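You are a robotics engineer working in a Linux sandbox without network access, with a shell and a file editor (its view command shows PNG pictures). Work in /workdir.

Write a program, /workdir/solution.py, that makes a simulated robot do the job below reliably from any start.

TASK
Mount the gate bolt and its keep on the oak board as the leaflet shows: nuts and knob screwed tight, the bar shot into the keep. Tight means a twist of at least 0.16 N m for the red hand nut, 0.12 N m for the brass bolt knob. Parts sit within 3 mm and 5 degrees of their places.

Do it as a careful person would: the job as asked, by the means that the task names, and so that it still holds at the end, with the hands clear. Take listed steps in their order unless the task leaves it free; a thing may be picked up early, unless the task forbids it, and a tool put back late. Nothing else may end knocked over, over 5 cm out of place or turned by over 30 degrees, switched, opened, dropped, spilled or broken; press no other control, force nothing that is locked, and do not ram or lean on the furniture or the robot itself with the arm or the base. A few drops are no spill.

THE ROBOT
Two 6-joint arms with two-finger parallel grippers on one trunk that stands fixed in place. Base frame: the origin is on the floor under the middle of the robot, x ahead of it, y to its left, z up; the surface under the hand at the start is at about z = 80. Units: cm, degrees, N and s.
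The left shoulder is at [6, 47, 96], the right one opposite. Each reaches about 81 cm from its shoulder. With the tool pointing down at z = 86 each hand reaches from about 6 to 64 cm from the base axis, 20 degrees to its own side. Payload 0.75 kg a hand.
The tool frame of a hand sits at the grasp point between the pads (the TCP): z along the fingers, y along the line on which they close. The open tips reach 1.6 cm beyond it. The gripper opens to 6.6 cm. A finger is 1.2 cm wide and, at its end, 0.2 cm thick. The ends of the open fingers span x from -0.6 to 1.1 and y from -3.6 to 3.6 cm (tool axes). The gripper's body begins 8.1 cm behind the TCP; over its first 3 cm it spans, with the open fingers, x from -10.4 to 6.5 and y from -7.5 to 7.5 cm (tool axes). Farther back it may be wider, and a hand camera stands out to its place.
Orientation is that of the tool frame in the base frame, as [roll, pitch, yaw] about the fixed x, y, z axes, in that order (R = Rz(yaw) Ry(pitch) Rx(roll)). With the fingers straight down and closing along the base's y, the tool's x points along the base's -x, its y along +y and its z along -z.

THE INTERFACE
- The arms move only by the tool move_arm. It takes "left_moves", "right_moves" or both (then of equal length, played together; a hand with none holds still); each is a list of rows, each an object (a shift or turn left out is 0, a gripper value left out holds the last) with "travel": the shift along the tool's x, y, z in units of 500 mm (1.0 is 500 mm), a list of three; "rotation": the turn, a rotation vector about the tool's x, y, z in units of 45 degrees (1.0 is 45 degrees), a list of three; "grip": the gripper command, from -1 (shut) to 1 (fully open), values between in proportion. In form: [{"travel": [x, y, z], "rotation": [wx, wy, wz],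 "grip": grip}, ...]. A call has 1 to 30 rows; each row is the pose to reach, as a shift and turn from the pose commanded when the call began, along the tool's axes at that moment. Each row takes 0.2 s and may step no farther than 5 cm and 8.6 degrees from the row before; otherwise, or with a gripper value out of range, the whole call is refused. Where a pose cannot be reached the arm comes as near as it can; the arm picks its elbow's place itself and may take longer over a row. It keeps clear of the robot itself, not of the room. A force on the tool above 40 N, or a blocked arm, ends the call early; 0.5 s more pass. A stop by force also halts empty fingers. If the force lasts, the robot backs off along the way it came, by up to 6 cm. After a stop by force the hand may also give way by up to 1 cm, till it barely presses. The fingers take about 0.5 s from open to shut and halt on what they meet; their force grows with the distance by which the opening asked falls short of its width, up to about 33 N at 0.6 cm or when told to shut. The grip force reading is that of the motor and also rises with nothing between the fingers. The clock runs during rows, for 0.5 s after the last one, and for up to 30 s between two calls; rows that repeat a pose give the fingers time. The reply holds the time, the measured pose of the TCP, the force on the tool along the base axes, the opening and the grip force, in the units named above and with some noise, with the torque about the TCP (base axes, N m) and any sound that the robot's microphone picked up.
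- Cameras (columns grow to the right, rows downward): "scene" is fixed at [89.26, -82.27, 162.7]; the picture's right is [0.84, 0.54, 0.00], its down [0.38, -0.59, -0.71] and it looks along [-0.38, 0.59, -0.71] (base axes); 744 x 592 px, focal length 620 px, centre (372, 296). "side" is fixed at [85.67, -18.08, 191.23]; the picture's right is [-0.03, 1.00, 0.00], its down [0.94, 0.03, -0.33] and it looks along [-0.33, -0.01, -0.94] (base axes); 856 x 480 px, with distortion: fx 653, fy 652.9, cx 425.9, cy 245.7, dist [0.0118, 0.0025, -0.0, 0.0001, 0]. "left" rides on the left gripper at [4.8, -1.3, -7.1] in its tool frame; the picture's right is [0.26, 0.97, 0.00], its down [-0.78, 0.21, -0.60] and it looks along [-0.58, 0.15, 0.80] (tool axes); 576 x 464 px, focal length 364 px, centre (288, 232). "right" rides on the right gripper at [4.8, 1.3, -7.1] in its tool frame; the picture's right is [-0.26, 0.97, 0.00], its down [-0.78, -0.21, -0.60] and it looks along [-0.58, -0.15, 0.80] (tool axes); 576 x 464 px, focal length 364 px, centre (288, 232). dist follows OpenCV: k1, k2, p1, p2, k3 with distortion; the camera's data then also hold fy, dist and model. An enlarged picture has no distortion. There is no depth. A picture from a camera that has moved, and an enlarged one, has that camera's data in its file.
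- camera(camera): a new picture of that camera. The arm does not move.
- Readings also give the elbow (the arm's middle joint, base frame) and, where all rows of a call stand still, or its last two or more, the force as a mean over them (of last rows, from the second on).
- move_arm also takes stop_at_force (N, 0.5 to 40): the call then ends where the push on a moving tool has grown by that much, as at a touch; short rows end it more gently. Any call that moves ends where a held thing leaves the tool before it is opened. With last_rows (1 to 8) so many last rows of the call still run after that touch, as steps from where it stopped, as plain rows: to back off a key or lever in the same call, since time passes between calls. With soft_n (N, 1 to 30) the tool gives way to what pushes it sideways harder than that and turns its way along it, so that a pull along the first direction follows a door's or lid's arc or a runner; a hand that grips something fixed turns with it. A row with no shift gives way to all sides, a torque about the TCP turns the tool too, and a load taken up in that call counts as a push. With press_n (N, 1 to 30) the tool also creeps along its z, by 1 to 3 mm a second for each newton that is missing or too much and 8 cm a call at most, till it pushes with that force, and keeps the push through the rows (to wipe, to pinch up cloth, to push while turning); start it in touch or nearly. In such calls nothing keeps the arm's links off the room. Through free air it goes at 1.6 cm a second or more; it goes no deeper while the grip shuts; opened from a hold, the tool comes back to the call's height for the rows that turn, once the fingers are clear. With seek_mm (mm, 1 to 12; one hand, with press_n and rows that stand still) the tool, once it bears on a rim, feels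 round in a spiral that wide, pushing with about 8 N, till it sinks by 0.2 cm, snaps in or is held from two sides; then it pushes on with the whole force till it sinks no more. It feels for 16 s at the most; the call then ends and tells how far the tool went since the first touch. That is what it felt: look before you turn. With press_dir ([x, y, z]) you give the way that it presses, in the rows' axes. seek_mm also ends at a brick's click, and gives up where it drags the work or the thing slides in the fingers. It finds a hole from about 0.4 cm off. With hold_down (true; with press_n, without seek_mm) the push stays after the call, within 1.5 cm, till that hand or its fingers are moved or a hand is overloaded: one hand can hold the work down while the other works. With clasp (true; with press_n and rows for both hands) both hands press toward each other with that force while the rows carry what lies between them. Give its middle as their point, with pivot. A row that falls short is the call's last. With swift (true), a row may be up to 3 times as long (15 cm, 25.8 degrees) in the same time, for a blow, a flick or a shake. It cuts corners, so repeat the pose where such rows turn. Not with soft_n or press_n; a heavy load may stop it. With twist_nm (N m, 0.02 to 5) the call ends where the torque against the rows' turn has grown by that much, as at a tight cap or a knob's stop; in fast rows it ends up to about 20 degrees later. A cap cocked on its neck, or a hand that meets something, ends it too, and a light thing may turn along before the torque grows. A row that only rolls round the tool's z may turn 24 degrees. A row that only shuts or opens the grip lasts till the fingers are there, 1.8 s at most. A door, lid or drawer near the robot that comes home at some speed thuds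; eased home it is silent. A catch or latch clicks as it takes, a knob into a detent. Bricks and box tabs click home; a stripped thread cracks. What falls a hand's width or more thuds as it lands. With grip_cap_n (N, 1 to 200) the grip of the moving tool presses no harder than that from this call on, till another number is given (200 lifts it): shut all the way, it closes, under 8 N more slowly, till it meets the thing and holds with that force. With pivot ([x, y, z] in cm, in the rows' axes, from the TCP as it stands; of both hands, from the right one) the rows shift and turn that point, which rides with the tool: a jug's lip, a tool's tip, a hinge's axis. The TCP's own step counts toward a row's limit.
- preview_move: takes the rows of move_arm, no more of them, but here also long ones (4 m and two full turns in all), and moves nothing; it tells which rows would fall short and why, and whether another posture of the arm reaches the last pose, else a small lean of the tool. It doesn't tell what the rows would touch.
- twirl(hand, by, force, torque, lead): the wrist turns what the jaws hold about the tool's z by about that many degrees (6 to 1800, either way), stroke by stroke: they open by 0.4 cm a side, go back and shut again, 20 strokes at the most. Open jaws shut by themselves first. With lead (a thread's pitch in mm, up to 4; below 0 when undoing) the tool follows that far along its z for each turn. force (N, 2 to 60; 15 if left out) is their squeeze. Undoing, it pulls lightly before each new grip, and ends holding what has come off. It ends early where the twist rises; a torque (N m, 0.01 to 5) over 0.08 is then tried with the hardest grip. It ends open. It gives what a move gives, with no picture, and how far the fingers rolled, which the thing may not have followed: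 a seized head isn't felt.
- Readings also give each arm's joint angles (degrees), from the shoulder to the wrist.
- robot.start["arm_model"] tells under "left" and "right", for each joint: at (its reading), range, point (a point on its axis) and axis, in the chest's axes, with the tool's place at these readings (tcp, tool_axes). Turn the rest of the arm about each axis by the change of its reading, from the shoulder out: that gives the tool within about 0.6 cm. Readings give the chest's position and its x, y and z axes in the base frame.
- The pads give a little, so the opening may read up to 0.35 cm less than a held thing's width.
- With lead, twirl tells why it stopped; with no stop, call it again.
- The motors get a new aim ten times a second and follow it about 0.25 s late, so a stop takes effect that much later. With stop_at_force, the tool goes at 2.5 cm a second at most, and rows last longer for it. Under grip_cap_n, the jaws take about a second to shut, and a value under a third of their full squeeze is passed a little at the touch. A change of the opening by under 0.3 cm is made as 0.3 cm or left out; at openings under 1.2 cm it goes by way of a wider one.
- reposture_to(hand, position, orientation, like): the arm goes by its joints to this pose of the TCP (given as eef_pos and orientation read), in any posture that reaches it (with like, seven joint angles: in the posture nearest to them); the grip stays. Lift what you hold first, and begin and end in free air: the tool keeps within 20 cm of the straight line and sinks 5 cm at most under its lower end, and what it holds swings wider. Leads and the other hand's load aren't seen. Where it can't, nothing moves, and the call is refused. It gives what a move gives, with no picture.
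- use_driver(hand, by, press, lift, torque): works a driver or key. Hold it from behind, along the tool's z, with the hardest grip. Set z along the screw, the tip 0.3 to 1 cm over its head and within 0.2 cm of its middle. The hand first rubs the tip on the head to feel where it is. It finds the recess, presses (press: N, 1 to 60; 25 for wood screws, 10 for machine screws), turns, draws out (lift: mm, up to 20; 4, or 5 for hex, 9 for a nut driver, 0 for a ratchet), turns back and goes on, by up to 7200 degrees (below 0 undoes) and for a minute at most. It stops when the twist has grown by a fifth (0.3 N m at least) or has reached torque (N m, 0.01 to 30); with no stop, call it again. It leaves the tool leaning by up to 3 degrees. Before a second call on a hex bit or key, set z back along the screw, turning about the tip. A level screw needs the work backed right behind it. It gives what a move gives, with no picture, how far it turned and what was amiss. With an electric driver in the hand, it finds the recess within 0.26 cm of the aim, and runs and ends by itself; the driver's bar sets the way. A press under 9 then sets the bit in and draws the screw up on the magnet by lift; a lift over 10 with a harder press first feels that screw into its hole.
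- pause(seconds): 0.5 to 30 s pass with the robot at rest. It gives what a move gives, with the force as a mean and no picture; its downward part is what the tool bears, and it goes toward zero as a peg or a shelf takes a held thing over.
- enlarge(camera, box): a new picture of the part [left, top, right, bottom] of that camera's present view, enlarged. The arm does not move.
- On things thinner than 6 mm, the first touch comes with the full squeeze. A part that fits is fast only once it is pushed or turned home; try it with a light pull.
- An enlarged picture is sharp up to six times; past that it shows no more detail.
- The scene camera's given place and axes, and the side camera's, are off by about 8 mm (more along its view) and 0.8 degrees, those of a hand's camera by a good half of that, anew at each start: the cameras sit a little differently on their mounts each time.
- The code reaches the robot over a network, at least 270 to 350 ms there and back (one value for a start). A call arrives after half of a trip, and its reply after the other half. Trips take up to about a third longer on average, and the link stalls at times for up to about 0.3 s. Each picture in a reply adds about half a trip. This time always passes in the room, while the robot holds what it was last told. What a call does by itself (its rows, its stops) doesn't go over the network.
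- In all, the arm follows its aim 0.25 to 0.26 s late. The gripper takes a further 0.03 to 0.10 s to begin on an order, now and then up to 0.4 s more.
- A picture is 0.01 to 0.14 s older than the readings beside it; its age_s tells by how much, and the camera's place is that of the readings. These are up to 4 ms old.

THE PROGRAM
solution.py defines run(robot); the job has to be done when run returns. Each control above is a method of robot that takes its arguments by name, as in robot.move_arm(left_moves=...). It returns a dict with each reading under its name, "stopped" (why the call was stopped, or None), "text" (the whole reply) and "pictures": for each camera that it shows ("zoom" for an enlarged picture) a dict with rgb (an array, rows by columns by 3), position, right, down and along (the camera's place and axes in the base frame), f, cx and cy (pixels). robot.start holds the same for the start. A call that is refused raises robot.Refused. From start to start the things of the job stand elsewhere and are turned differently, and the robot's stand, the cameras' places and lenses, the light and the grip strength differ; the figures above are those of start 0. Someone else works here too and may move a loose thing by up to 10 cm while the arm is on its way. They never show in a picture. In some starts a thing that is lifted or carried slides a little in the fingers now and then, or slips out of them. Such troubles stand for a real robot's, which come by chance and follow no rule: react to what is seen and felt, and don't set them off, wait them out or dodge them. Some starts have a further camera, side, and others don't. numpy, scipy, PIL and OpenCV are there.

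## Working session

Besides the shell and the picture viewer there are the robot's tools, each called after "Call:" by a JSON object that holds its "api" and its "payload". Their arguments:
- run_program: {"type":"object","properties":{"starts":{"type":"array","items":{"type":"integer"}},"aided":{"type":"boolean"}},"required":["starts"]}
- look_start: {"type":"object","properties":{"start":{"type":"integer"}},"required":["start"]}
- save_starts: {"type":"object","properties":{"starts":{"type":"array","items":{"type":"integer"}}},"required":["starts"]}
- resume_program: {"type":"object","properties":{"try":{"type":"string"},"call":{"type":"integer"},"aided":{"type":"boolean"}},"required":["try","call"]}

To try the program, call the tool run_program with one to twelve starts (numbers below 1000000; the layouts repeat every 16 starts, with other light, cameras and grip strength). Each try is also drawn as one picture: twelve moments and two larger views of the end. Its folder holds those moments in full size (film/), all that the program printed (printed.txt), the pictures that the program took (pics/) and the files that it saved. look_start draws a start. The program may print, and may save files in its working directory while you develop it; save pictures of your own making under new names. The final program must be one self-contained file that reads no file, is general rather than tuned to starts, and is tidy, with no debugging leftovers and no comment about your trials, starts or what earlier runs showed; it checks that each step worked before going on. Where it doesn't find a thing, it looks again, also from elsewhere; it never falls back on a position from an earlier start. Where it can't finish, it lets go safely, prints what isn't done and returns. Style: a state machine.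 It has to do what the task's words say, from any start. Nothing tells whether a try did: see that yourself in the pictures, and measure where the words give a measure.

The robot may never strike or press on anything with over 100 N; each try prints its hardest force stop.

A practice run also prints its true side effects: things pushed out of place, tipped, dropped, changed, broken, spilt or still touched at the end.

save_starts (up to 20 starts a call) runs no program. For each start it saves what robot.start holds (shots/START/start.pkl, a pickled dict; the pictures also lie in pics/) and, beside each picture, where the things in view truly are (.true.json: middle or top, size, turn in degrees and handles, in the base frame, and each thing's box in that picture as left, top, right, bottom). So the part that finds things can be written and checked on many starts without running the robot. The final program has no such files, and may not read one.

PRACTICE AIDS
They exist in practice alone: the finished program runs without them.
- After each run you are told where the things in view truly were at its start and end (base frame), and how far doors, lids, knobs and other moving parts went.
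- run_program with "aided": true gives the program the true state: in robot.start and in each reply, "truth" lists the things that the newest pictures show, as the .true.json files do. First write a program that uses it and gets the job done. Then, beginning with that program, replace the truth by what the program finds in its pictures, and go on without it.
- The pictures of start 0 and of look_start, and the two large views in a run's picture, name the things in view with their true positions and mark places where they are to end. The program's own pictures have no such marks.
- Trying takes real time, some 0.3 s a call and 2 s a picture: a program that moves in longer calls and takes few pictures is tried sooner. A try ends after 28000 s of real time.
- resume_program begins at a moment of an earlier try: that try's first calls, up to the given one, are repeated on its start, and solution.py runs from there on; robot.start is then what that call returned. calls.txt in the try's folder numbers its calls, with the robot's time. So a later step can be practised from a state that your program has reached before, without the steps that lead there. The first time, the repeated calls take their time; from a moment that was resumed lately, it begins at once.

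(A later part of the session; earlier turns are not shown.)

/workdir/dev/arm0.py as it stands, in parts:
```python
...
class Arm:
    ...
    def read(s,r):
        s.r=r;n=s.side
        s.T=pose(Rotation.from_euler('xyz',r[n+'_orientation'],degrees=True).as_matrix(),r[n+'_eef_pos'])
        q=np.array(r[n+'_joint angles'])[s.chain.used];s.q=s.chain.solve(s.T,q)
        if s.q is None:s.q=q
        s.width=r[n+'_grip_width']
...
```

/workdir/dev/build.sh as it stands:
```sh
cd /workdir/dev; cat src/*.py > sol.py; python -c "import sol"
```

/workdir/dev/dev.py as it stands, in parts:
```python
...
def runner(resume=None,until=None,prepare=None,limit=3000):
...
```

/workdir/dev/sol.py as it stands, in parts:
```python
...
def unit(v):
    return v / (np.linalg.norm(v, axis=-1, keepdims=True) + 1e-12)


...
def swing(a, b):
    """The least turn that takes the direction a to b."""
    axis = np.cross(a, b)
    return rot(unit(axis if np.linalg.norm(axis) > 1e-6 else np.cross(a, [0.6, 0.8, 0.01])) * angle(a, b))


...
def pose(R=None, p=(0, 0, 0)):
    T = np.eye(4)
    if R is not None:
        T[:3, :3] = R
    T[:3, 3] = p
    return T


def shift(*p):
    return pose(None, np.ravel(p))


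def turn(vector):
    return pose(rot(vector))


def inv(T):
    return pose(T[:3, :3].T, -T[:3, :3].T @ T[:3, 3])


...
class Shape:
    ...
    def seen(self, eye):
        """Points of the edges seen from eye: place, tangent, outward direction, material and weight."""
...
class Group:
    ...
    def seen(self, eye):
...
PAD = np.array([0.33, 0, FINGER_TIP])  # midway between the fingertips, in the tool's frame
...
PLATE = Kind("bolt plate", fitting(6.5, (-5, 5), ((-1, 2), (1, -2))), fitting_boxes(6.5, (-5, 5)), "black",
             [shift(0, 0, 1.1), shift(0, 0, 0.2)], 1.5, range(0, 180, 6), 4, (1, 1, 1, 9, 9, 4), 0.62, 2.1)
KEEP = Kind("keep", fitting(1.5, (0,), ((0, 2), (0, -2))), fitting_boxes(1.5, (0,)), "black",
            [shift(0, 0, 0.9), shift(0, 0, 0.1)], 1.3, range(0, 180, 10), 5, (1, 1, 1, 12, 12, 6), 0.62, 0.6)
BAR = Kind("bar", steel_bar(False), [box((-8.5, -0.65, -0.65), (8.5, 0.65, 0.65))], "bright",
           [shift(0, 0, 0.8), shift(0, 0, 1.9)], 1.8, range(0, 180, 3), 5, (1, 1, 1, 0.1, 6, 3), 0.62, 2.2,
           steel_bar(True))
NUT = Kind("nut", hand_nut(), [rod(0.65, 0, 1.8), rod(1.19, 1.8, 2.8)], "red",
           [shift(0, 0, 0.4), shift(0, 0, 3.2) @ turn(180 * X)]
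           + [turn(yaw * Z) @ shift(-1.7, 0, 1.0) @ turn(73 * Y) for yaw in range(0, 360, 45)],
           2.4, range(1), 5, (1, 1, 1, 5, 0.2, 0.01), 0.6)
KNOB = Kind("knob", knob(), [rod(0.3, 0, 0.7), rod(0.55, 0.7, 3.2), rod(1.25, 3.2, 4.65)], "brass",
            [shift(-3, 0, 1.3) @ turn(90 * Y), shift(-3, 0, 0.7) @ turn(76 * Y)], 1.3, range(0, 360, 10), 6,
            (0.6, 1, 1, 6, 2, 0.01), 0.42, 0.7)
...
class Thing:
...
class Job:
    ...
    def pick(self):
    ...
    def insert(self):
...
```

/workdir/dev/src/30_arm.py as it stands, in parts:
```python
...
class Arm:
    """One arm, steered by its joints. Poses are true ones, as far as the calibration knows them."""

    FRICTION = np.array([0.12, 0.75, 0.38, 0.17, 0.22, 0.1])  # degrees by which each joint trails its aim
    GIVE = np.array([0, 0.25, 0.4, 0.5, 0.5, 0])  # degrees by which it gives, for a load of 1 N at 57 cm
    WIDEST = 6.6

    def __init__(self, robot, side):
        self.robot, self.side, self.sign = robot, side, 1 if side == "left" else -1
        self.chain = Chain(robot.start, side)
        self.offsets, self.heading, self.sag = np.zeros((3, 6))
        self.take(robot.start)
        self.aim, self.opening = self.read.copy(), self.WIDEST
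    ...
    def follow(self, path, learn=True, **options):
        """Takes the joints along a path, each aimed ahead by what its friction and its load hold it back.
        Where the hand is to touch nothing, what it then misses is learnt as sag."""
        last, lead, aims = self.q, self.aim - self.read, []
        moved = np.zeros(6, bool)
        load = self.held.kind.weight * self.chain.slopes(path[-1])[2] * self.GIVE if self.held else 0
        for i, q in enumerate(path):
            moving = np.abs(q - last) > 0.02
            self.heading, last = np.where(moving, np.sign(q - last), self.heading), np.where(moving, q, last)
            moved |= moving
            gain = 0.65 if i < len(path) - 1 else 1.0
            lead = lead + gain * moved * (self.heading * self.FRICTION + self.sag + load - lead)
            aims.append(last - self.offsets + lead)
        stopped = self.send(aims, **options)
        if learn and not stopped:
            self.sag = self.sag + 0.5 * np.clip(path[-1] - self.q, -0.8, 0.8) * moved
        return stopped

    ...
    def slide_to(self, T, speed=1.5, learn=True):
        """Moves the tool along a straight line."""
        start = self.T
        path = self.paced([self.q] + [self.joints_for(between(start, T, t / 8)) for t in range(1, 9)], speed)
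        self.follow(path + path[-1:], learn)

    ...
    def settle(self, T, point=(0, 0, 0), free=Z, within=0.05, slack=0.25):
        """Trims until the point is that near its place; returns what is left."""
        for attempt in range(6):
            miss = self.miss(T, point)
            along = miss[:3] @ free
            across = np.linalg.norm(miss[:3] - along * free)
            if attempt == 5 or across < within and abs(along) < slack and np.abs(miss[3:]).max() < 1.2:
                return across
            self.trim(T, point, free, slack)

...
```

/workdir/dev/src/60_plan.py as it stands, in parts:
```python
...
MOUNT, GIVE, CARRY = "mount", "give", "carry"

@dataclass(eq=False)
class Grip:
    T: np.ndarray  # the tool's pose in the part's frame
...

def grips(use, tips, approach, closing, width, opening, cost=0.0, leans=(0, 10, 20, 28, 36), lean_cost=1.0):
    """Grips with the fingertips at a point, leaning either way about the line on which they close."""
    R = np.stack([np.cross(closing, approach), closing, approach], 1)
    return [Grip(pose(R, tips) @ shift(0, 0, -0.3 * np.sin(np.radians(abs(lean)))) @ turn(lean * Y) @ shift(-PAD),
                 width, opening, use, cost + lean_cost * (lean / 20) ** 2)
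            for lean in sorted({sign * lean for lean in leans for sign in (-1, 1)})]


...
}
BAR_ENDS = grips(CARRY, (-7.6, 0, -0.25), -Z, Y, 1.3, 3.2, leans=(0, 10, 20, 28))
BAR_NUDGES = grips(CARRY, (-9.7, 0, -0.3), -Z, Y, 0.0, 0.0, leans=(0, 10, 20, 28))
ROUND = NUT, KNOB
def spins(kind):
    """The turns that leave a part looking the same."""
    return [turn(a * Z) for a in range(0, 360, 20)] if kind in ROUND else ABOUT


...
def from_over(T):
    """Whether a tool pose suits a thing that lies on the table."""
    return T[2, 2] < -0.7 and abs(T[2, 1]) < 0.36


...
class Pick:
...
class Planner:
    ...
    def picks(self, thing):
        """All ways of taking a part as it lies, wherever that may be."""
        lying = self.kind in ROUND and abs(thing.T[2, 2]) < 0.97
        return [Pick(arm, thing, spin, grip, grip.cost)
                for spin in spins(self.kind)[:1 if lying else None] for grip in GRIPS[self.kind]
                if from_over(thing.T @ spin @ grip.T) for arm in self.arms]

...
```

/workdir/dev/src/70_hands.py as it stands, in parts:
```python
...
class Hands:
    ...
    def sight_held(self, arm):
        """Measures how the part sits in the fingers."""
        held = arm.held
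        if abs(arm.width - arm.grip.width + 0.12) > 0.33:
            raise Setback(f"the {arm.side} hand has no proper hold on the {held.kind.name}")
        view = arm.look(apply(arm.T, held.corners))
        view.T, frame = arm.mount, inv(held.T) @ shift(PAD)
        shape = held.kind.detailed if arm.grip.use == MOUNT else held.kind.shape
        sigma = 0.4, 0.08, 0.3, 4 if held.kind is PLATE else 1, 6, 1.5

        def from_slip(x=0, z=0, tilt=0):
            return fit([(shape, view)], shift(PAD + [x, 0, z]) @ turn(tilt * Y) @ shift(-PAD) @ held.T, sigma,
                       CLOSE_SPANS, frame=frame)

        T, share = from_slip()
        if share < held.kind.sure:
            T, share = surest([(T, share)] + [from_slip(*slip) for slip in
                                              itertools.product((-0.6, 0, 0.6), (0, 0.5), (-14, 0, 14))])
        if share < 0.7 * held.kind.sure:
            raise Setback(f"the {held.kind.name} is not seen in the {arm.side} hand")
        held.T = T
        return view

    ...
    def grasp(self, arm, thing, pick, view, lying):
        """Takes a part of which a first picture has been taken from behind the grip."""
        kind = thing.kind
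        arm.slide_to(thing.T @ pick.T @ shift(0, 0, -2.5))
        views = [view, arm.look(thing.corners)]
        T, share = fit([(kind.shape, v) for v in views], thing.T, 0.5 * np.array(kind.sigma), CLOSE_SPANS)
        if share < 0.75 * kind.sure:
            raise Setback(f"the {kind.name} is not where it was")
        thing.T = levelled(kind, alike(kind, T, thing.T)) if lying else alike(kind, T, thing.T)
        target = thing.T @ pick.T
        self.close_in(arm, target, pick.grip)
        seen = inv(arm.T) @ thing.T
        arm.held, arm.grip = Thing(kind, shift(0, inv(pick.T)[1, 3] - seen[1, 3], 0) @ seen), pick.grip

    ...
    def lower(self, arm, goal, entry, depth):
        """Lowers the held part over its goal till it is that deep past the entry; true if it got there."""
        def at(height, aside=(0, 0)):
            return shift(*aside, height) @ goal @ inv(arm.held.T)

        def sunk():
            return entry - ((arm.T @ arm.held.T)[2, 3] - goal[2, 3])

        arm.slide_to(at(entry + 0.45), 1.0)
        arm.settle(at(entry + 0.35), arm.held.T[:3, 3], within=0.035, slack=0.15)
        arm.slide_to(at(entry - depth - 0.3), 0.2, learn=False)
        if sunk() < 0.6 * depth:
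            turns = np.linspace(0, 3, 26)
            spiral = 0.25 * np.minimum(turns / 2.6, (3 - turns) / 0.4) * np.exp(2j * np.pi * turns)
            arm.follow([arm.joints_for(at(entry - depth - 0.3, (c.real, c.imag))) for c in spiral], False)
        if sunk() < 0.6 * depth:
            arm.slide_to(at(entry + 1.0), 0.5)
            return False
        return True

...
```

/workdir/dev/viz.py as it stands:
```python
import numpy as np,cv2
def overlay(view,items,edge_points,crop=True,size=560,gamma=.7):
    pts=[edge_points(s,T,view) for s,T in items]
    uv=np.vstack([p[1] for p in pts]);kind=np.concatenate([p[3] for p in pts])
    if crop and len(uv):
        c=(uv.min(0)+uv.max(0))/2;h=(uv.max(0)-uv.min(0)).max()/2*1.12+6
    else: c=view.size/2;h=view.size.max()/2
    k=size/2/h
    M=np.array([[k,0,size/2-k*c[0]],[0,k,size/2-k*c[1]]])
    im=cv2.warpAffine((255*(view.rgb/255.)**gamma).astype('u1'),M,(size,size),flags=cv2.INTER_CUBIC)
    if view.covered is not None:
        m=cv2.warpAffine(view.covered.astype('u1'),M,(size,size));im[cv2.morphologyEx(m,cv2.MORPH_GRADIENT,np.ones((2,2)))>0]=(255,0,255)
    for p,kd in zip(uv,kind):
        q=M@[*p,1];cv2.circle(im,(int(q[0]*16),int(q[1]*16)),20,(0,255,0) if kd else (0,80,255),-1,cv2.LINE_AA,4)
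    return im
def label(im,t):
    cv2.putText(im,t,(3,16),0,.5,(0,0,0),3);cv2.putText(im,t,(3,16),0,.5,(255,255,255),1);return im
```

```bash
cd /workdir; python - <<'E'
import re
def sub(f,a,b,n=1):
    s=open(f).read();assert s.count(a)>=1,(f,a);open(f,'w').write(s.replace(a,b) if n==0 else s.replace(a,b,n))
f='dev/src/30_arm.py'
sub(f,"[0.12, 0.75, 0.38, 0.17, 0.22, 0.1]","[0.12, 0.8, 0.28, 0.1, 0.1, 0.1]")
sub(f,"[0, 0.25, 0.4, 0.5, 0.5, 0])  # degrees by which it gives, for a load of 1 N at 57 cm","[0, 0.17, 0.2, 0.5, 0.35, 0])  # degrees by which it gives, for a load of 1 N at 57 cm\n    LEARNING = np.array([0.7, 0.5, 0.25, 0.25, 0.15, 0.4])")
sub(f,"self.sag + 0.5 * np.clip","self.sag + self.LEARNING * np.clip")
sub(f,"for attempt in range(6):","for attempt in range(5):")
sub(f,"attempt == 5 or across < within and","attempt == 4 or across < within + 0.012 * attempt and")
f='dev/src/60_plan.py'
s=open(f).read()
a=s.index("def grips(");b=s.index("BAR_ENDS =")
s=s[:a]+'''def grips(use, tips, approach, closing, width, opening, cost=0.0, leans=(0, 10, 20, 28, 36), slant=0):
    """Grips with the fingertips at a point, leaning either way about the line on which they close.
    With a slant they meet the part's faces askew, and tip it as they shut."""
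    R = np.stack([np.cross(closing, approach), closing, approach], 1)
    return [Grip(pose(R, tips) @ shift(0, 0, -0.3 * np.sin(np.radians(abs(lean))) - width * abs(slant) / 120)
                 @ turn(askew * X) @ turn(lean * Y) @ shift(-PAD), width, opening, use, cost + (lean / 20) ** 2)
            for lean in sorted({sign * lean for lean in leans for sign in (-1, 1)}) for askew in {-slant, slant}]


GRIPS = {
    PLATE: grips(MOUNT, (-4.7, 0, 0.6), -Z, Y, 1.94, 3.6, 0.3) + grips(MOUNT, (0, 0, -0.1), -Z, Y, 5.8, 6.6, 1.2, (0, 10, 20))
    + [grip for x in (-4.7, 4.7) for use, slant in ((GIVE, 0), (CARRY, 12))
       for grip in grips(use, (x, 0, 0.6), -Z, Y, 1.94, 3.8, 0.4 + slant / 6, slant=slant)],
    KEEP: grips(MOUNT, (0, 0, 1.1), -Z, Y, 1.94, 3.8) + grips(CARRY, (0, 0, 0.8), -Z, Y, 1.94, 3.8, 1.5, slant=12)
    + grips(CARRY, (0, 0, -0.05), -Z, X, 3.0, 4.6, 2.0),
    NUT: grips(MOUNT, (0, 0, 2.1), -Z, Y, 2.38, 4.0, leans=(0,))
    + grips(CARRY, (0, 0, 1.9), -Z, Y, 2.38, 4.0, 0.3, leans=(10, 20, 28, 36))
    + grips(GIVE, (0.4, 0, 0.7), X, Y, 1.3, 3.0) + grips(GIVE, (0, 0, 1.0), Z, Y, 1.3, 3.0),
    KNOB: grips(MOUNT, (0, 0, 3.45), -Z, Y, 2.5, 4.1, leans=(0,)) + grips(GIVE, (0.4, 0, 1.7), X, Y, 1.1, 3.0),
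    BAR: grips(MOUNT, (-1.2, 0, -0.3), -Z, Y, 1.3, 3.2)
    + [grip for x in (-2.2, 2.2) for approach, closing in ((Y, Z), (-Y, Z), (Z, Y))
       for grip in grips(GIVE, x * X + 0.35 * approach, approach, closing, 1.3, 3.2, leans=(0, 14, 28))]
    + [grip for x in (-4, 0, 4) for approach, closing in ((Y, Z), (-Y, Z), (Z, Y), (-Z, Y))
       for grip in grips(CARRY, x * X + 0.35 * approach, approach, closing, 1.3, 3.4, 2 + abs(x) / 2, (0, 20, 34), 12)],
}
'''+s[b:]
s=s.replace('''@dataclass(eq=False)
class Step:''','''def gripped(kind, T):
    """A part's pose in the tool's frame once the fingers have squared and centred it."""
    if kind in ROUND:
        R = swing(T[:3, 2], unit(T[:3, 2] * [1, 0, 1]))
    else:
        axis = max(T[:3, :3].T, key=lambda a: abs(a[1]))
        R = swing(axis, Y * np.sign(axis[1]))
    T = shift(PAD) @ pose(R) @ shift(-PAD) @ T
    return shift(0, -T[1, 3], 0) @ T


@dataclass(eq=False)
class Step:''')
s=s.replace('''        return [Pick(arm, thing, spin, grip, grip.cost)
                for spin in spins(self.kind)[:1 if lying else None] for grip in GRIPS[self.kind]
                if from_over(thing.T @ spin @ grip.T) for arm in self.arms]''','''        turns = [(turn(a * Z), abs(a) / 10) for a in (0, -18, 18)] if lying else [(T, 0) for T in spins(self.kind)]
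        return [Pick(arm, thing, spin, grip, grip.cost + cost) for spin, cost in turns for grip in GRIPS[self.kind]
                if from_over(thing.T @ spin @ grip.T) for arm in self.arms]''')
open(f,'w').write(s)
f='dev/src/70_hands.py'
sub(f,'''        seen = inv(arm.T) @ thing.T
        arm.held, arm.grip = Thing(kind, shift(0, inv(pick.T)[1, 3] - seen[1, 3], 0) @ seen), pick.grip''','''        arm.held, arm.grip = Thing(kind, gripped(kind, inv(arm.T) @ thing.T)), pick.grip''')
sub(f,"sigma = 0.4, 0.08, 0.3, 4 if held.kind is PLATE else 1, 6, 1.5","sigma = 0.4, 0.08, 0.3, 4 if arm.grip.width > 5 else 1.5, 6, 1.5")
sub(f,'''arm.slide_to(at(entry + 0.45), 1.0)
        arm.settle(at(entry + 0.35), arm.held.T[:3, 3], within=0.035, slack=0.15)''','''arm.slide_to(at(entry + 0.35), 0.8)
        arm.settle(at(entry + 0.27), arm.held.T[:3, 3], within=0.04, slack=0.15)''')
E
bash dev/build.sh; cat /tmp/p.py | head -40
```

```text
import sys;sys.path.insert(0,'/workdir/dev')
from lay import *
import time
arms,v,T,s=load(0);arms=list(arms.values())
def desc(p):
    T=p.thing.T@p.T
    return f"{p.arm.side[0]}{angle(T[:3,2],-Z):.0f}{'' if p.grip.use==MOUNT else '*'}({p.cost:.0f})"
for k in map(int,sys.argv[1:]):
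    B=bench(k);o=[];t0=time.time();ex=[]
    for t in B.loose:t.T=levelled(t.kind,t.T)
    for st in STEPS[:int(__import__("os").environ.get("N",9))]:
        s=st.name[:4]+':';P=Planner(B,arms,st)
        for leg in range(4):
            p=P.fetch([t for t in B.loose if t.kind is st.kind])
            if p is None:s+='NONE';break
            s+=desc(p)
            if p.spot is None:break
            p.thing.T=p.spot;s+=f'>[{p.spot[0,3]:.0f},{p.spot[1,3]:.0f},{p.spot[2,3]-80:.1f}]'
        if p:
            B.loose.remove(p.thing)
            if st.torque:
                a=p.arm if p.grip.use==MOUNT else [x for x in arms if x is not p.arm][0];r=P.arc(a,GRIPS[st.kind][0]);s+=f' arc{r[0]-r[1]}'
        B.mounted[st.name]=Thing(st.kind,st.place);o.append(s)
    print(k,f'{time.time()-t0:.0f}s',' | '.join(o),flush=True)
```

```bash
cd /workdir; (python /tmp/p.py 0 1 2 3 4 5 6 7 > /tmp/p1.txt &  python /tmp/p.py 8 9 10 11 12 13 14 15 > /tmp/p2.txt; wait); cat /tmp/p1.txt /tmp/p2.txt
```

```text
0 8s bolt:l37(5) | keep:l1(6)>[34,4,0.9]r20(1) | nut :r0(2) arc335 | nut :l10*(5)>[34,-1,0.0]r0(0) arc330 | nut :l10*(5)>[34,-1,0.0]r0(0) arc250 | bar:l20(2) | knob:l19*(15) arc330
1 6s bolt:l10(8)>[45,4,0.0]r20(3) | keep:r5(1) | nut :r0(0) arc335 | nut :r0(0) arc330 | nut :r0(4) arc250 | bar:r21(3) | knob:r19*(16)>[35,4,2.0]l3*(9) arc330
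2 15s bolt:l22(6) | keep:r21(5) | nut :l10*(12)>[36,-1,0.0]r0(6) arc330 | nut :l10*(7)>[36,-1,0.0]r0(1) arc330 | nut :l10*(7)>[36,-1,0.0]r0(1) arc250 | bar:l0*(19)>[41,8,1.5]r28*(14) | knob:l4*(10) arc330
3 9s bolt:l18*(6)>[36,-4,1.8]r0(0) | keep:r16(1) | nut :l20*(6)>[34,-6,0.9]r0(0) arc330 | nut :l10*(7)>[30,-5,0.9]r0(0) arc330 | nut :r28*(7)>[50,-20,0.0]r0(0) arc130 | bar:l11(5)>[34,-2,2.4]r0(1) | knob:l9*(11) arc330
4 12s bolt:l14*(10)>[39,-5,1.8]r0(0) | keep:r10(1) | nut :r0(0) arc330 | nut :r20*(6)>[42,-10,0.9]r0(0) arc330 | nut :r28*(9)>[42,-11,0.9]r0(0) arc235 | bar:l14*(12) | knob:r5*(16)>[35,0,1.8]l5*(10) arc335
5 5s bolt:r31(6) | keep:r0(0) | nut :r0(2) arc330 | nut :r0(4) arc330 | nut :r20*(6)>[43,-11,0.9]r0(0) arc250 | bar:r14(4) | knob:r9*(15)>[32,0,2.2]l1*(9) arc330
6 14s bolt:l43(11) | keep:r1(4) | nut :l10*(9)>[35,-0,0.9]r0(3) arc330 | nut :l20*(8)>[36,-5,0.0]r0(0) arc330 | nut :r36*(11)>[54,-26,0.0]r0(1) arc330 | bar:l27(5) | knob:l27*(16)>[45,16,2.1]l1*(9) arc330
7 12s bolt:l20(2) | keep:r20(2) | nut :l10*(6)>[26,-6,0.0]r0(0) arc330 | nut :l10*(6)>[26,-6,0.0]r0(0) arc330 | nut :l10*(7)>[26,-6,0.0]r0(0) arc275 | bar:l11*(17)>[31,10,1.5]r14*(11) | knob:l2*(9) arc330
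8 18s bolt:l11(7)>[45,-2,1.8]r10(1) | keep:r0(0) | nut :r20*(7)>[44,-9,0.9]r0(1) arc335 | nut :r20*(6)>[44,-9,0.9]r0(0) arc335 | nut :l28*(9)>[41,-6,0.9]r0(1) arc245 | bar:l12(9)>[43,-1,2.4]r20(3) | knob:l18*(11) arc330
9 14s bolt:l24(3) | keep:r18(0) | nut :l0(5)>[29,1,0.9]r0(0) arc330 | nut :l0(5)>[29,1,0.9]r0(0) arc330 | nut :l28*(10)>[30,1,0.9]r0(0) arc330 | bar:l25*(13) | knob:l1*(9) arc330
10 8s bolt:l37(4) | keep:r32(4) | nut :l0(5)>[29,1,0.9]r0(0) arc335 | nut :l0(5)>[29,1,0.9]r0(0) arc330 | nut :l10*(6)>[30,1,0.9]r0(0) arc255 | bar:l20(2) | knob:l4*(9) arc330
11 15s bolt:l21(6)>[34,-3,0.9]r0(0) | keep:r15(1) | nut :l10*(5)>[34,-2,0.9]r0(0) arc330 | nut :r28*(8)>[51,-22,0.0]r0(0) arc330 | nut :l28*(8)>[35,-4,0.9]r0(0) arc330 | bar:l28*(15) | knob:l18*(11) arc330
12 9s bolt:l35(5) | keep:r10(2) | nut :l10*(13)>[34,0,0.0]r0(7) arc330 | nut :l10*(8)>[34,-0,0.0]r0(1) arc330 | nut :l10*(11)>[34,-0,0.0]r0(4) arc30 | bar:l36(5) | knob:l5*(11) arc335
13 6s bolt:l24(10)>[46,-3,1.8]r10(4) | keep:r1(0) | nut :r0(0) arc330 | nut :r0(0) arc330 | nut :l20*(6)>[38,-4,0.9]r0(0) arc330 | bar:l10(7)>[39,1,2.4]r20(2) | knob:l1*(10) arc330
14 7s bolt:l9(10)>[36,1,1.8]r0(0) | keep:r29(4) | nut :r20*(6)>[39,-7,0.9]r0(0) arc330 | nut :l10*(8)>[35,1,0.9]r0(2) arc330 | nut :r36*(12)>[41,-10,0.9]r0(0) arc230 | bar:l28(8)>[39,-6,2.4]r0(1) | knob:r19*(16)>[39,5,2.1]l1*(9) arc335
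15 7s bolt:l27(5) | keep:r11(0) | nut :l0(6)>[31,1,0.9]r0(1) arc335 | nut :l10*(6)>[31,-4,0.0]r0(0) arc330 | nut :l28*(9)>[31,-4,0.0]r0(0) arc330 | bar:l27(3) | knob:l15*(9) arc335
```

```bash
cd /workdir; cat > solution.py <<'E'
import sys;sys.path.insert(0,'/workdir/dev')
from dev import *
run=runner(until=lambda job:job.setbacks>=2,limit=2200)
E
```

```text
(no output)
```

Call:
{"api": "run_program", "payload": {"starts": [32,33,37,39], "aided": true}}

```text
start 32: the program ran to its end; ended at 957 s after 423 calls; force stops 0; side effects: none; picture: runs/023_start32/film.png
truly, at the start (base frame, cm): bolt plate middle [40.2, 26.5, 82.7], turned -90.0 degrees; bolt keep middle [30.4, 26.0, 81.9], turned 18.0 degrees; square steel bar middle [50.3, 22.1, 80.6], turned -74.0 degrees; red hand nut middle [32.4, 15.9, 82.3], turned 136.0 degrees; red hand nut middle [37.8, -1.9, 81.4], turned -179.0 degrees; red hand nut middle [43.6, 11.9, 82.3], turned 64.0 degrees; brass bolt knob middle [50.4, 9.4, 81.2], turned 22.0 degrees; oak sample board middle [40.0, -15.0, 82.4], turned -90.0 degrees; gate bolt parts board middle [37.2, 17.5, 80.9], turned -90.0 degrees; twenty-two millimetre spanner middle [53.8, -3.9, 80.4], turned -88.0 degrees; blue padlock shackle middle [62.5, 22.5, 80.6], slid to 0.95 (shut 0.0, open 0.9); blue padlock middle [66.3, 24.2, 80.9], turned -65.0 degrees; small padlock shackle middle [69.6, -13.2, 85.2], slid to 0.8 (shut 0.0, open 0.8); twenty-four millimetre spanner middle [54.6, -31.5, 80.5], turned 91.0 degrees; blue padlock key middle [68.2, 25.1, 80.9], turned -65.0 degrees; small padlock middle [69.6, -13.2, 81.6], turned 145.0 degrees
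truly, at the end (base frame, cm): bolt plate middle [40.2, -13.2, 84.6], turned -90.0 degrees; bolt keep middle [40.1, -21.9, 84.6], turned 89.0 degrees; square steel bar middle [50.3, 22.1, 80.6], turned -74.0 degrees; red hand nut middle [32.4, 15.9, 82.3], turned 136.0 degrees; red hand nut middle [42.2, -12.2, 85.3], turned 82.0 degrees; red hand nut middle [38.1, -14.1, 85.4], turned 111.0 degrees; brass bolt knob middle [50.4, 9.4, 81.2], turned 22.0 degrees; oak sample board middle [40.1, -15.2, 82.4], turned -91.0 degrees; twenty-two millimetre spanner middle [53.8, -3.9, 80.4], turned -88.0 degrees; twenty-four millimetre spanner middle [54.6, -31.5, 80.5], turned 91.0 degrees; small padlock shackle middle [69.6, -13.2, 85.2], slid to 0.8 (shut 0.0, open 0.8); small padlock middle [69.6, -13.2, 81.6], turned 145.0 degrees; gate bolt parts board middle [37.2, 17.5, 80.9], turned -90.0 degrees; gate bolt leaflet middle [37.7, -52.7, 93.3], turned -93.0 degrees; seventeen millimetre spanner middle [77.1, -4.3, 80.3], turned -109.0 degrees; big padlock shackle middle [71.2, -38.4, 86.2], slid to 1.05 (shut 0.0, open 1.1)
truly, parts that move: blue padlock shackle slides from 0 (shut) to 9 (open) mm: 9.5 at the start, 9.5 to 9.5 on the way, 9.5 at the end; small padlock shackle slides from 0 (shut) to 8 (open) mm: 8 at the start, 8 to 8 on the way, 8 at the end; big padlock shackle slides from 0 (shut) to 11 (open) mm: 10.5 at the start, 10.5 to 10.5 on the way, 10.5 at the end; vice jaw slides from 0 (shut) to 80 (open) mm: -0 at the start, -0 to -0 on the way, -0 at the end; vice screw bar turns from 0 (shut) to 200 (open) degrees: -0 at the start, -0 to -0 on the way, -0 at the end
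[217] nut 1, tighten: the nut is tight but stands 0.3 cm too high
[362] nut 2, screw: the oak board is not where it was
[423] nut 2, screw: the oak board is not where it was
end 956s todo 4

start 33: the program ran to its end; ended at 264 s after 140 calls; force stops 0; side effects: none; picture: runs/023_start33/film.png
truly, at the start (base frame, cm): bolt plate middle [36.4, 18.7, 82.7], turned -153.0 degrees; bolt keep middle [41.5, -8.7, 81.5], turned 2.0 degrees; square steel bar middle [27.0, 12.5, 82.3], turned -90.0 degrees; red hand nut middle [32.4, 4.6, 82.3], turned 17.0 degrees; red hand nut middle [20.4, -3.4, 81.4], turned 113.0 degrees; red hand nut middle [29.7, -4.8, 82.3], turned -20.0 degrees; brass bolt knob middle [27.0, -15.6, 81.2], turned -15.0 degrees; gate bolt parts board middle [32.0, 5.5, 80.9], turned -90.0 degrees; oak sample board middle [35.0, -25.0, 82.4], turned -90.0 degrees; twenty-two millimetre spanner middle [48.8, -13.9, 80.4], turned -88.0 degrees; blue padlock shackle middle [57.5, 12.5, 80.6], slid to 0.95 (shut 0.0, open 0.9); blue padlock middle [61.3, 14.2, 80.9], turned -65.0 degrees; blue padlock key middle [63.2, 15.1, 80.9], turned -65.0 degrees; twenty-four millimetre spanner middle [49.6, -41.5, 80.5], turned 91.0 degrees; small padlock shackle middle [64.6, -23.2, 85.2], slid to 0.8 (shut 0.0, open 0.8); small padlock middle [64.6, -23.2, 81.6], turned 145.0 degrees
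truly, at the end (base frame, cm): bolt plate middle [35.1, -23.4, 85.7], turned 86.0 degrees; bolt keep middle [41.5, -8.7, 81.5], turned 2.0 degrees; square steel bar middle [27.0, 12.5, 82.3], turned -90.0 degrees; red hand nut middle [32.4, 4.6, 82.3], turned 17.0 degrees; red hand nut middle [20.4, -3.4, 81.4], turned 113.0 degrees; red hand nut middle [29.7, -4.8, 82.3], turned -20.0 degrees; brass bolt knob middle [27.0, -15.6, 81.2], turned -15.0 degrees; oak sample board middle [35.0, -25.0, 82.4], turned -90.0 degrees; gate bolt parts board middle [32.0, 5.5, 80.9], turned -90.0 degrees; gate bolt leaflet middle [32.4, -63.2, 93.3], turned -93.0 degrees
truly, parts that move: blue padlock shackle slides from 0 (shut) to 9 (open) mm: 9.5 at the start, 9.5 to 9.5 on the way, 9.5 at the end; small padlock shackle slides from 0 (shut) to 8 (open) mm: 8 at the start, 8 to 8 on the way, 8 at the end; big padlock shackle slides from 0 (shut) to 11 (open) mm: 10.5 at the start, 10.5 to 10.5 on the way, 10.5 at the end; vice jaw slides from 0 (shut) to 80 (open) mm: -0 at the start, -0 to -0 on the way, -0 at the end; vice screw bar turns from 0 (shut) to 200 (open) degrees: -0 at the start, -0 to -0 on the way, -0 at the end
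[95] bolt plate, seat: the oak board is not where it was
[140] bolt plate, survey: the oak board is not found
end 264s todo 7

start 37: the program ran to its end; ended at 638 s after 279 calls; force stops 0; side effects: none; picture: runs/023_start37/film.png
truly, at the start (base frame, cm): bolt plate middle [43.9, 12.3, 82.4], turned 60.0 degrees; bolt keep middle [41.5, -11.0, 81.9], turned 129.0 degrees; square steel bar middle [28.3, 9.3, 81.6], turned -71.0 degrees; red hand nut middle [42.0, -2.0, 82.3], turned -90.0 degrees; red hand nut middle [49.8, -11.5, 81.4], turned -163.0 degrees; red hand nut middle [49.0, -5.1, 81.4], turned -46.0 degrees; brass bolt knob middle [27.5, -20.4, 81.2], turned 170.0 degrees; gate bolt parts board middle [37.0, 0.5, 80.9], turned -90.0 degrees; oak sample board middle [40.0, -30.0, 82.4], turned -90.0 degrees; twenty-two millimetre spanner middle [53.8, -18.9, 80.4], turned -88.0 degrees; twenty-four millimetre spanner middle [54.6, -46.5, 80.5], turned 91.0 degrees; blue padlock shackle middle [62.5, 7.5, 80.6], slid to 0.95 (shut 0.0, open 0.9); small padlock shackle middle [69.6, -28.2, 85.2], slid to 0.8 (shut 0.0, open 0.8); blue padlock middle [66.3, 9.2, 80.9], turned -65.0 degrees; small padlock middle [69.6, -28.2, 81.6], turned 145.0 degrees; blue padlock key middle [68.2, 10.1, 80.9], turned -65.0 degrees
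truly, at the end (base frame, cm): bolt plate middle [41.2, -26.6, 84.6], turned -92.0 degrees; bolt keep middle [40.7, -35.3, 84.6], turned 87.0 degrees; square steel bar middle [28.3, 9.3, 81.6], turned -71.0 degrees; red hand nut middle [42.0, -2.0, 82.3], turned -90.0 degrees; red hand nut middle [43.2, -25.7, 85.3], turned -47.0 degrees; red hand nut middle [49.0, -5.1, 81.4], turned -46.0 degrees; brass bolt knob middle [27.5, -20.4, 81.2], turned 170.0 degrees; oak sample board middle [41.1, -28.6, 82.4], turned -93.0 degrees; twenty-two millimetre spanner middle [53.8, -18.9, 80.4], turned -88.0 degrees; twenty-four millimetre spanner middle [54.6, -46.5, 80.5], turned 91.0 degrees; small padlock shackle middle [69.6, -28.2, 85.2], slid to 0.8 (shut 0.0, open 0.8); small padlock middle [69.6, -28.2, 81.6], turned 145.0 degrees; gate bolt parts board middle [37.0, 0.5, 80.9], turned -90.0 degrees; seventeen millimetre spanner middle [77.1, -19.3, 80.3], turned -109.0 degrees; big padlock shackle middle [71.3, -53.4, 86.2], slid to 1.05 (shut 0.0, open 1.1); big padlock middle [71.3, -53.5, 81.9], turned -82.0 degrees
truly, parts that move: blue padlock shackle slides from 0 (shut) to 9 (open) mm: 9.5 at the start, 9.5 to 9.5 on the way, 9.5 at the end; small padlock shackle slides from 0 (shut) to 8 (open) mm: 8 at the start, 8 to 8 on the way, 8 at the end; vice jaw slides from 0 (shut) to 80 (open) mm: -0 at the start, -0 to -0 on the way, -0 at the end; vice screw bar turns from 0 (shut) to 200 (open) degrees: -0 at the start, -0 to -0 on the way, -0 at the end; big padlock shackle slides from 0 (shut) to 11 (open) mm: 10.5 at the start, 10.5 to 10.5 on the way, 10.5 at the end
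[155] nut 1, seat: the nut does not go on
[279] nut 1, screw: the right arm stopped in row 12 (right hand): the held thing left the tool; the commanded pose is now the measured one
end 638s todo 5

start 39: the program ran to its end; ended at 571 s after 253 calls; force stops 0; side effects: gb nut0 is still touched; picture: runs/023_start39/film.png
truly, at the start (base frame, cm): bolt plate middle [35.0, 29.5, 82.7], turned -90.0 degrees; bolt keep middle [23.6, 8.0, 81.9], turned 7.0 degrees; square steel bar middle [25.2, 35.8, 81.5], turned -109.0 degrees; red hand nut middle [34.6, 17.3, 82.3], turned -102.0 degrees; red hand nut middle [47.6, 30.1, 81.4], turned -139.0 degrees; red hand nut middle [43.7, 23.4, 81.4], turned -146.0 degrees; brass bolt knob middle [22.8, -1.8, 81.2], turned -64.0 degrees; oak sample board middle [35.0, -10.0, 82.4], turned -90.0 degrees; gate bolt parts board middle [32.0, 20.5, 80.9], turned -90.0 degrees; twenty-two millimetre spanner middle [48.8, 1.1, 80.4], turned -88.0 degrees; blue padlock shackle middle [57.5, 27.5, 80.6], slid to 0.95 (shut 0.0, open 0.9); twenty-four millimetre spanner middle [49.6, -26.5, 80.5], turned 91.0 degrees; blue padlock middle [61.3, 29.2, 80.9], turned -65.0 degrees; small padlock shackle middle [64.6, -8.2, 85.2], slid to 0.8 (shut 0.0, open 0.8); vice jaw middle [57.0, 67.0, 87.0], slid to -0.0 (shut 0.0, open 8.0); blue padlock key middle [63.2, 30.1, 80.9], turned -65.0 degrees
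truly, at the end (base frame, cm): bolt plate middle [36.0, -6.3, 84.6], turned -90.0 degrees; bolt keep middle [36.0, -15.0, 84.6], turned -90.0 degrees; square steel bar middle [25.2, 35.8, 81.5], turned -109.0 degrees; red hand nut middle [37.9, -5.2, 85.3], turned -30.0 degrees; red hand nut middle [47.6, 30.1, 81.4], turned -139.0 degrees; red hand nut middle [43.7, 23.4, 81.4], turned -146.0 degrees; brass bolt knob middle [22.8, -1.8, 81.2], turned -64.0 degrees; oak sample board middle [35.9, -8.2, 82.4], turned -90.0 degrees; twenty-two millimetre spanner middle [48.8, 1.1, 80.4], turned -88.0 degrees; twenty-four millimetre spanner middle [49.6, -26.5, 80.5], turned 91.0 degrees; small padlock shackle middle [64.6, -8.2, 85.2], slid to 0.8 (shut 0.0, open 0.8); small padlock middle [64.6, -8.2, 81.6], turned 145.0 degrees; gate bolt parts board middle [32.0, 20.5, 80.9], turned -90.0 degrees; seventeen millimetre spanner middle [72.1, 0.7, 80.3], turned -109.0 degrees; big padlock shackle middle [66.3, -33.4, 86.2], slid to 1.05 (shut 0.0, open 1.1); big padlock middle [66.3, -33.5, 81.9], turned -82.0 degrees
truly, parts that move: blue padlock shackle slides from 0 (shut) to 9 (open) mm: 9.5 at the start, 9.5 to 9.5 on the way, 9.5 at the end; small padlock shackle slides from 0 (shut) to 8 (open) mm: 8 at the start, 8 to 8 on the way, 8 at the end; vice jaw slides from 0 (shut) to 80 (open) mm: -0 at the start, -0 to -0 on the way, -0 at the end; big padlock shackle slides from 0 (shut) to 11 (open) mm: 10.5 at the start, 10.5 to 10.5 on the way, 10.5 at the end; vice screw bar turns from 0 (shut) to 200 (open) degrees: -0 at the start, -0 to -0 on the way, -0 at the end
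[195] nut 1, screw: the right arm stopped in row 12 (right hand): the held thing left the tool; the commanded pose is now the measured one
[253] nut 1, screw: the right arm stopped in row 12 (right hand): the held thing left the tool; the commanded pose is now the measured one
end 571s todo 5
```

```bash
cd /workdir; sed -n '/===== PLAN keep/,$p' runs/023_start32/trace.txt | grep -v travel | sed -n '/nut 1/,$p' | cut -c1-190 | head -90
```

```text
[137 259s] ===== PICK nut 1 cpu 31
[139 268s] identify nut share 0.88 d[-0.22 -0.11  0.05] [-1.66 -0.02  0.  ]
[143 275s] settle 0.051 miss [-0.03  0.04  0.06  0.21 -0.09  0.05]
[145 278s] close_in miss [-0.03 -0.03  0.09  0.16 -0.    0.04] w2.28
[145 278s] grasp share 0.69 d[-0.01  0.03 -0.2 ] [1.94 0.   0.  ] w2.28
[147 280s] sight_held share 0.79 d[-0.01  0.01 -0.02] [-0.96 -0.24  0.  ] w2.28 nominal [ 0.34 -0.01  3.62]
[147 280s] ===== SEAT nut 1 cpu 32
[151 292s] sight_oak share 0.68 d[0.03 0.14 0.1 ] [ 0.62  0.15 -0.03] [ 40.86 -14.57  83.33] z[-0.02  0.    1.  ] yaw-88.9
[153 295s] sight_held share 0.83 d[-0.    0.01  0.03] [-0.23 -0.17 -0.  ] w2.28 nominal [ 0.34 -0.    3.59]
[154 297s] settle 0.028 miss [ 0.03 -0.01 -0.08 -0.1  -0.15  0.15]
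[156 306s] lower True part-goal [ 0.06 -0.03  0.61  0.37 -0.17 -0.14] entry 1.0
[156 306s] ===== SCREW nut 1 cpu 33
[159 321s] wind False 325 twist 0.016 q5 160
[159 321s] ===== SCREW nut 1 cpu 33
[162 327s] sight_oak share 0.54 d[ 0.15 -0.11 -0.16] [-1.13 -0.07  0.08] [ 40.75 -14.72  83.17] z[0. 0. 1.] yaw-88.8
[162 327s] refit nut 1 share 0.80 d[0.01 0.08 0.17] [-0.08  0.09 -0.  ] [-3.14  2.08  1.08] z[0. 0. 1.] yaw-0.0
[164 332s] close_in miss [ 0.01 -0.08 -0.02  0.05  0.23 -0.34] w2.28
[166 343s] wind False 325 twist 0.081 q5 157
[166 343s] ===== SCREW nut 1 cpu 33
[169 350s] sight_oak share 0.54 d[ 0.01 -0.02 -0.08] [-0.15  0.07 -0.19] [ 40.73 -14.73  83.1 ] z[0.01 0.   1.  ] yaw-89.0
[169 350s] refit nut 1 share 0.80 d[-0.03  0.02  0.05] [ 0.05 -0.19 -0.  ] [-3.16  2.1   1.04] z[-0.  0.  1.] yaw0.0
[171 354s] close_in miss [ 0.   -0.05  0.07 -0.17  0.1  -0.41] w2.31
[173 364s] wind False 330 twist 0.031 q5 162
[173 364s] ===== SCREW nut 1 cpu 34
[176 370s] sight_oak share 0.55 d[ 0.01 -0.01  0.02] [ 0.18 -0.14  0.1 ] [ 40.72 -14.74  83.11] z[0. 0. 1.] yaw-88.9
[176 370s] refit nut 1 share 0.80 d[ 0.01 -0.01 -0.04] [-0.04  0.14 -0.  ] [-3.16  2.1   0.9 ] z[0. 0. 1.] yaw-0.0
[179 376s] close_in miss [ 0.03 -0.06  0.1  -0.02  0.19 -0.33] w2.31
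[181 387s] wind False 330 twist 0.040 q5 162
[181 387s] ===== SCREW nut 1 cpu 34
[184 393s] sight_oak share 0.56 d[ 0.    0.02 -0.03] [-0.43  0.06  0.01] [ 40.74 -14.75  83.09] z[0.01 0.   1.  ] yaw-88.9
[184 393s] refit nut 1 share 0.80 d[-0.    0.01  0.06] [ 0.25 -0.08  0.  ] [-3.16  2.1   0.87] z[-0. -0.  1.] yaw-0.0
[186 398s] close_in miss [ 0.01 -0.07 -0.02 -0.03  0.13 -0.11] w2.31
[188 408s] wind False 330 twist -0.011 q5 162
[188 408s] ===== SCREW nut 1 cpu 35
[191 414s] sight_oak share 0.54 d[-0.03  0.    0.01] [ 0.21  0.07 -0.09] [ 40.74 -14.72  83.09] z[0.01 0.   1.  ] yaw-89.0
[191 414s] refit nut 1 share 0.80 d[ 0.02  0.   -0.04] [-0.02  0.04 -0.  ] [-3.14  2.1   0.74] z[-0. -0.  1.] yaw-0.0
[193 419s] close_in miss [ 0.01 -0.08  0.01 -0.11  0.18 -0.11] w2.31
[195 429s] wind False 330 twist 0.009 q5 162
[195 429s] ===== SCREW nut 1 cpu 35
[198 435s] sight_oak share 0.55 d[ 0.05  0.01 -0.  ] [-0.11 -0.14  0.11] [ 40.75 -14.77  83.09] z[0.01 0.   1.  ] yaw-88.9
[198 435s] refit nut 1 share 0.80 d[-0.02  0.01  0.03] [ 0.04 -0.02  0.  ] [-3.15  2.11  0.67] z[-0. -0.  1.] yaw-0.0
[200 439s] close_in miss [ 0.05 -0.08  0.02 -0.06  0.17 -0.3 ] w2.31
[202 451s] wind False 330 twist 0.180 q5 161
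[202 451s] ===== SCREW nut 1 cpu 35
[205 458s] sight_oak share 0.56 d[0.01 0.02 0.02] [ 0.09  0.13 -0.16] [ 40.77 -14.77  83.11] z[0.01 0.   1.  ] yaw-89.1
[205 458s] refit nut 1 share 0.80 d[-0.01 -0.    0.02] [-0.06  0.01 -0.  ] [-3.16  2.11  0.6 ] z[-0. -0.  1.] yaw-0.0
[207 462s] close_in miss [ 0.03 -0.1   0.06  0.01  0.17 -0.16] w2.35
[208 466s] STOP stopped in row 10 (right hand): the torque grew by the amount asked; the commanded pose is now the measured one
[208 466s] wind True 330 twist -0.048 q5 -114
[208 466s] ===== TIGHTEN nut 1 cpu 36
[211 469s] sight_oak share 0.55 d[ 0.02 -0.06 -0.08] [-0.11  0.05 -0.14] [ 40.71 -14.8   83.03] z[0.01 0.   1.  ] yaw-89.2
[211 469s] refit nut 1 share 0.79 d[-0.02  0.02  0.04] [ 0.07 -0.15  0.  ] [-3.18  2.13  0.63] z[-0. -0.  1.] yaw-0.0
[214 475s] close_in miss [ 0.08  0.   -0.03 -0.15  0.28 -1.  ] w2.28
[217 480s] PRINT nut 1, tighten: the nut is tight but stands 0.3 cm too high
[217 480s] ===== RECOVER nut 1 cpu 36
[221 486s] ===== SURVEY nut 1 cpu 36
[263 562s] measure_joints [349, 391] [array([ 0.61,  0.34, -0.22, -0.22, -1.91, -0.98]), array([ 0.53,  0.03,  0.47, -2.77, -0.58, -0.94])]
[263 562s] survey missed [] oak [ 40.57 -14.63  83.47] z[ 0.01 -0.01  1.  ] yaw-89.7 
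      nut [44.07 12.43 80.5 ] z[0. 0. 1.] yaw-0.0 
      nut [32.69 16.39 80.46] z[0. 0. 1.] yaw0.0 
      bar [50.54 22.65 80.55] z[-0.    0.01  1.  ] yaw105.7 
      knob [51.53  7.79 80.99] z[-0.48  0.87  0.08] yaw118.8
[263 562s] ===== PLAN nut 1 cpu 60
[263 562s] ===== SCREW nut 1 cpu 60
[268 595s] sight_oak share 0.62 d[ 0.02 -0.01  0.02] [ 1.82 -0.14  0.16] [ 40.56 -14.64  83.49] z[-0.02 -0.    1.  ] yaw-89.5
[268 595s] refit nut 1 share 0.83 d[ 0.14 -0.01 -0.21] [-0.22 -0.07 -0.  ] [-3.04  2.12  0.43] z[-0.  0.  1.] yaw-0.0
[273 605s] settle 0.109 miss [0.07 0.08 0.34 0.91 0.27 0.26]
[275 610s] close_in miss [ 0.13 -0.04  0.31  0.18 -0.25  0.37] w2.35
[276 611s] STOP stopped in row 3 (right hand): the torque grew by the amount asked; the commanded pose is now the measured one
[276 611s] wind True 325 twist -0.093 q5 -163
[276 611s] ===== TIGHTEN nut 1 cpu 61
[279 614s] sight_oak share 0.53 d[ 0.11 -0.1  -0.1 ] [-1.48 -0.56  0.54] [ 40.46 -14.75  83.39] z[0.01 0.01 1.  ] yaw-89.0
[279 614s] refit nut 1 share 0.81 d[-0.07 -0.05  0.1 ] [-0.16  0.16 -0.  ] [-3.11  2.08  0.52] z[-0.  0.  1.] yaw-0.0
[282 620s] close_in miss [-0.34 -0.02  0.05 -0.2   0.31  0.91] w2.28
[285 624s] PRINT nut 1: done
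[285 624s] ===== PLAN nut 1 cpu 61
[285 624s] fetch left carry cost 5.5 thing [44.07 12.43 80.5 ] z[0. 0. 1.] yaw-0.0 spot [34. -1. 80.]
[285 624s] ===== PICK nut 2 cpu 62
[289 638s] identify nut share 0.78 d[-0.35 -0.22  0.2 ] [-0.46 -0.03  0.  ]
[297 650s] settle 0.044 miss [-0.    0.09  0.55 -0.12 -0.05  0.03]
[300 655s] close_in miss [-0.02  0.08  0.13 -0.14 -0.18 -0.25] w2.28
[300 655s] grasp share 0.67 d[ 0.   -0.07 -0.01] [-0.81 -0.08  0.  ] w2.28
[302 657s] sight_held share 0.85 d[ 0.11 -0.11 -0.12] [ 0.73  0.54 -0.02] w2.28 nominal [0.59 0.04 3.53]
[302 657s] ===== RELAY nut 2 cpu 63
[304 661s] sight_held share 0.83 d[-0.01  0.01  0.03] [-0.07  0.   -0.  ] w2.28 nominal [0.6  0.04 3.5 ]
[309 671s] ===== PLAN nut 2 cpu 63
[309 671s] fetch right mount cost 0.4 thing [34.05 -1.07 79.88] z[ 0. -0.  1.] yaw0.0 spot None
[309 671s] ===== PICK nut 2 cpu 63
[312 680s] identify nut share 0.87 d[0.06 0.26 0.22] [-0.96 -0.04  0.  ]
[319 692s] settle 0.098 miss [-0.09 -0.04  0.37 -0.2   0.12  0.06]
```

```bash
cd /workdir; cat dev/ov.py; ls runs/023_start32/ov | tr '\n' ' '; python dev/ov.py 023_start32 151 170; grep -n -A3 "^\[35[0-9]\|^\[36[0-2]" runs/023_start32/trace.txt | cut -c1-170 | head -30
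```

```text
import sys,glob,cv2,numpy as np
# ov.py RUN first last [filter]
fs=[f for f in sorted(glob.glob(f'/workdir/runs/{sys.argv[1]}/ov/*.jpg')) if int(sys.argv[2])<=int(f.split('/')[-1][:4])<=int(sys.argv[3]) and (len(sys.argv)<5 or any(w in f for w in sys.argv[4].split(',')))]
t=[]
for f in fs:
    im=cv2.imread(f);t+=[im[40:440,i:i+480].copy() for i in range(0,im.shape[1],480)];t[-im.shape[1]//480][:20]=im[:20,:480]
t=t[:12];n=4 if len(t)>6 else 3
while len(t)%n:t.append(0*t[0])
im=np.vstack([np.hstack(t[i:i+n]) for i in range(0,len(t),n)]);cv2.imwrite('/tmp/a.png',cv2.resize(im,None,fx=.8,fy=.8,interpolation=cv2.INTER_AREA) if n==4 else im)
0050_first.jpg 0060_grasp.jpg 0062_held.jpg 0065_oak.jpg 0067_held.jpg 0078_oak.jpg 0080_held.jpg 0089_oak.jpg 0089_refit.jpg 0091_first.jpg 0099_grasp.jpg 0101_held.jpg 0103_held.jpg 0111_first.jpg 0119_grasp.jpg 0121_held.jpg 0124_oak.jpg 0126_held.jpg 0137_oak.jpg 0137_refit.jpg 0139_first.jpg 0145_grasp.jpg 0147_held.jpg 0151_oak.jpg 0153_held.jpg 0162_oak.jpg 0162_refit.jpg 0169_oak.jpg 0169_refit.jpg 0176_oak.jpg 0176_refit.jpg 0184_oak.jpg 0184_refit.jpg 0191_oak.jpg 0191_refit.jpg 0198_oak.jpg 0198_refit.jpg 0205_oak.jpg 0205_refit.jpg 0211_oak.jpg 0211_refit.jpg 0268_oak.jpg 0268_refit.jpg 0279_oak.jpg 0279_refit.jpg 0289_first.jpg 0300_grasp.jpg 0302_held.jpg 0304_held.jpg 0312_first.jpg 0322_grasp.jpg 0324_held.jpg 0328_oak.jpg 0330_held.jpg 0340_oak.jpg 0340_refit.jpg 0347_oak.jpg 0347_refit.jpg 0355_oak.jpg 0355_refit.jpg 0362_oak.jpg 0413_oak.jpg 0413_refit.jpg 0423_oak.jpg 225:[350 771s] close_in miss [ 0.01 -0.08  0.02  0.22 -0.35 -0.06] w2.35
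226:[352 783s] wind False 325 twist 0.081 q5 160
227:[352 783s] ===== SCREW nut 2 cpu 66
228:[355 789s] sight_oak share 0.40 d[ 0.   -0.03  0.04] [ 0.12 -0.06  0.21] [ 40.43 -14.92  83.24] z[-0.01  0.    1.  ] yaw-89.5
229:[355 789s] refit nut 2 share 0.80 d[ 0.01 -0.01 -0.02] [-0.11  0.05 -0.  ] [-1.13 -1.85  0.99] z[-0.    0.02  1.  ] yaw0.0
230:[357 794s] close_in miss [-0.17 -0.15  0.04 -0.1   0.18 -0.05] w2.31
231:[359 808s] wind False 325 twist 0.031 q5 160
232:[359 808s] ===== SCREW nut 2 cpu 66
233:[362 814s] sight_oak share 0.38 d[-0.06  0.06  0.12] [ 0.14 -0.01  0.14] [ 40.43 -14.92  83.24] z[-0.01  0.    1.  ] yaw-89.5
234:[362 814s] PRINT nut 2, screw: the oak board is not where it was
235:[362 814s] ===== RECOVER nut 2 cpu 67
236-[366 820s] ===== SURVEY nut 2 cpu 67
237-[368 829s] travel right to [ 15. -30. 113.] lean 0 miss [ 0.21  0.53 -0.32] q [ 62. -31. 105.  -0. 105.  62.]
238-[370 833s] travel right to [ 17. -25. 108.] lean 0 miss [0.02 0.21 0.18] q [ 63. -22. 108.  -0.  93.  44.]
```

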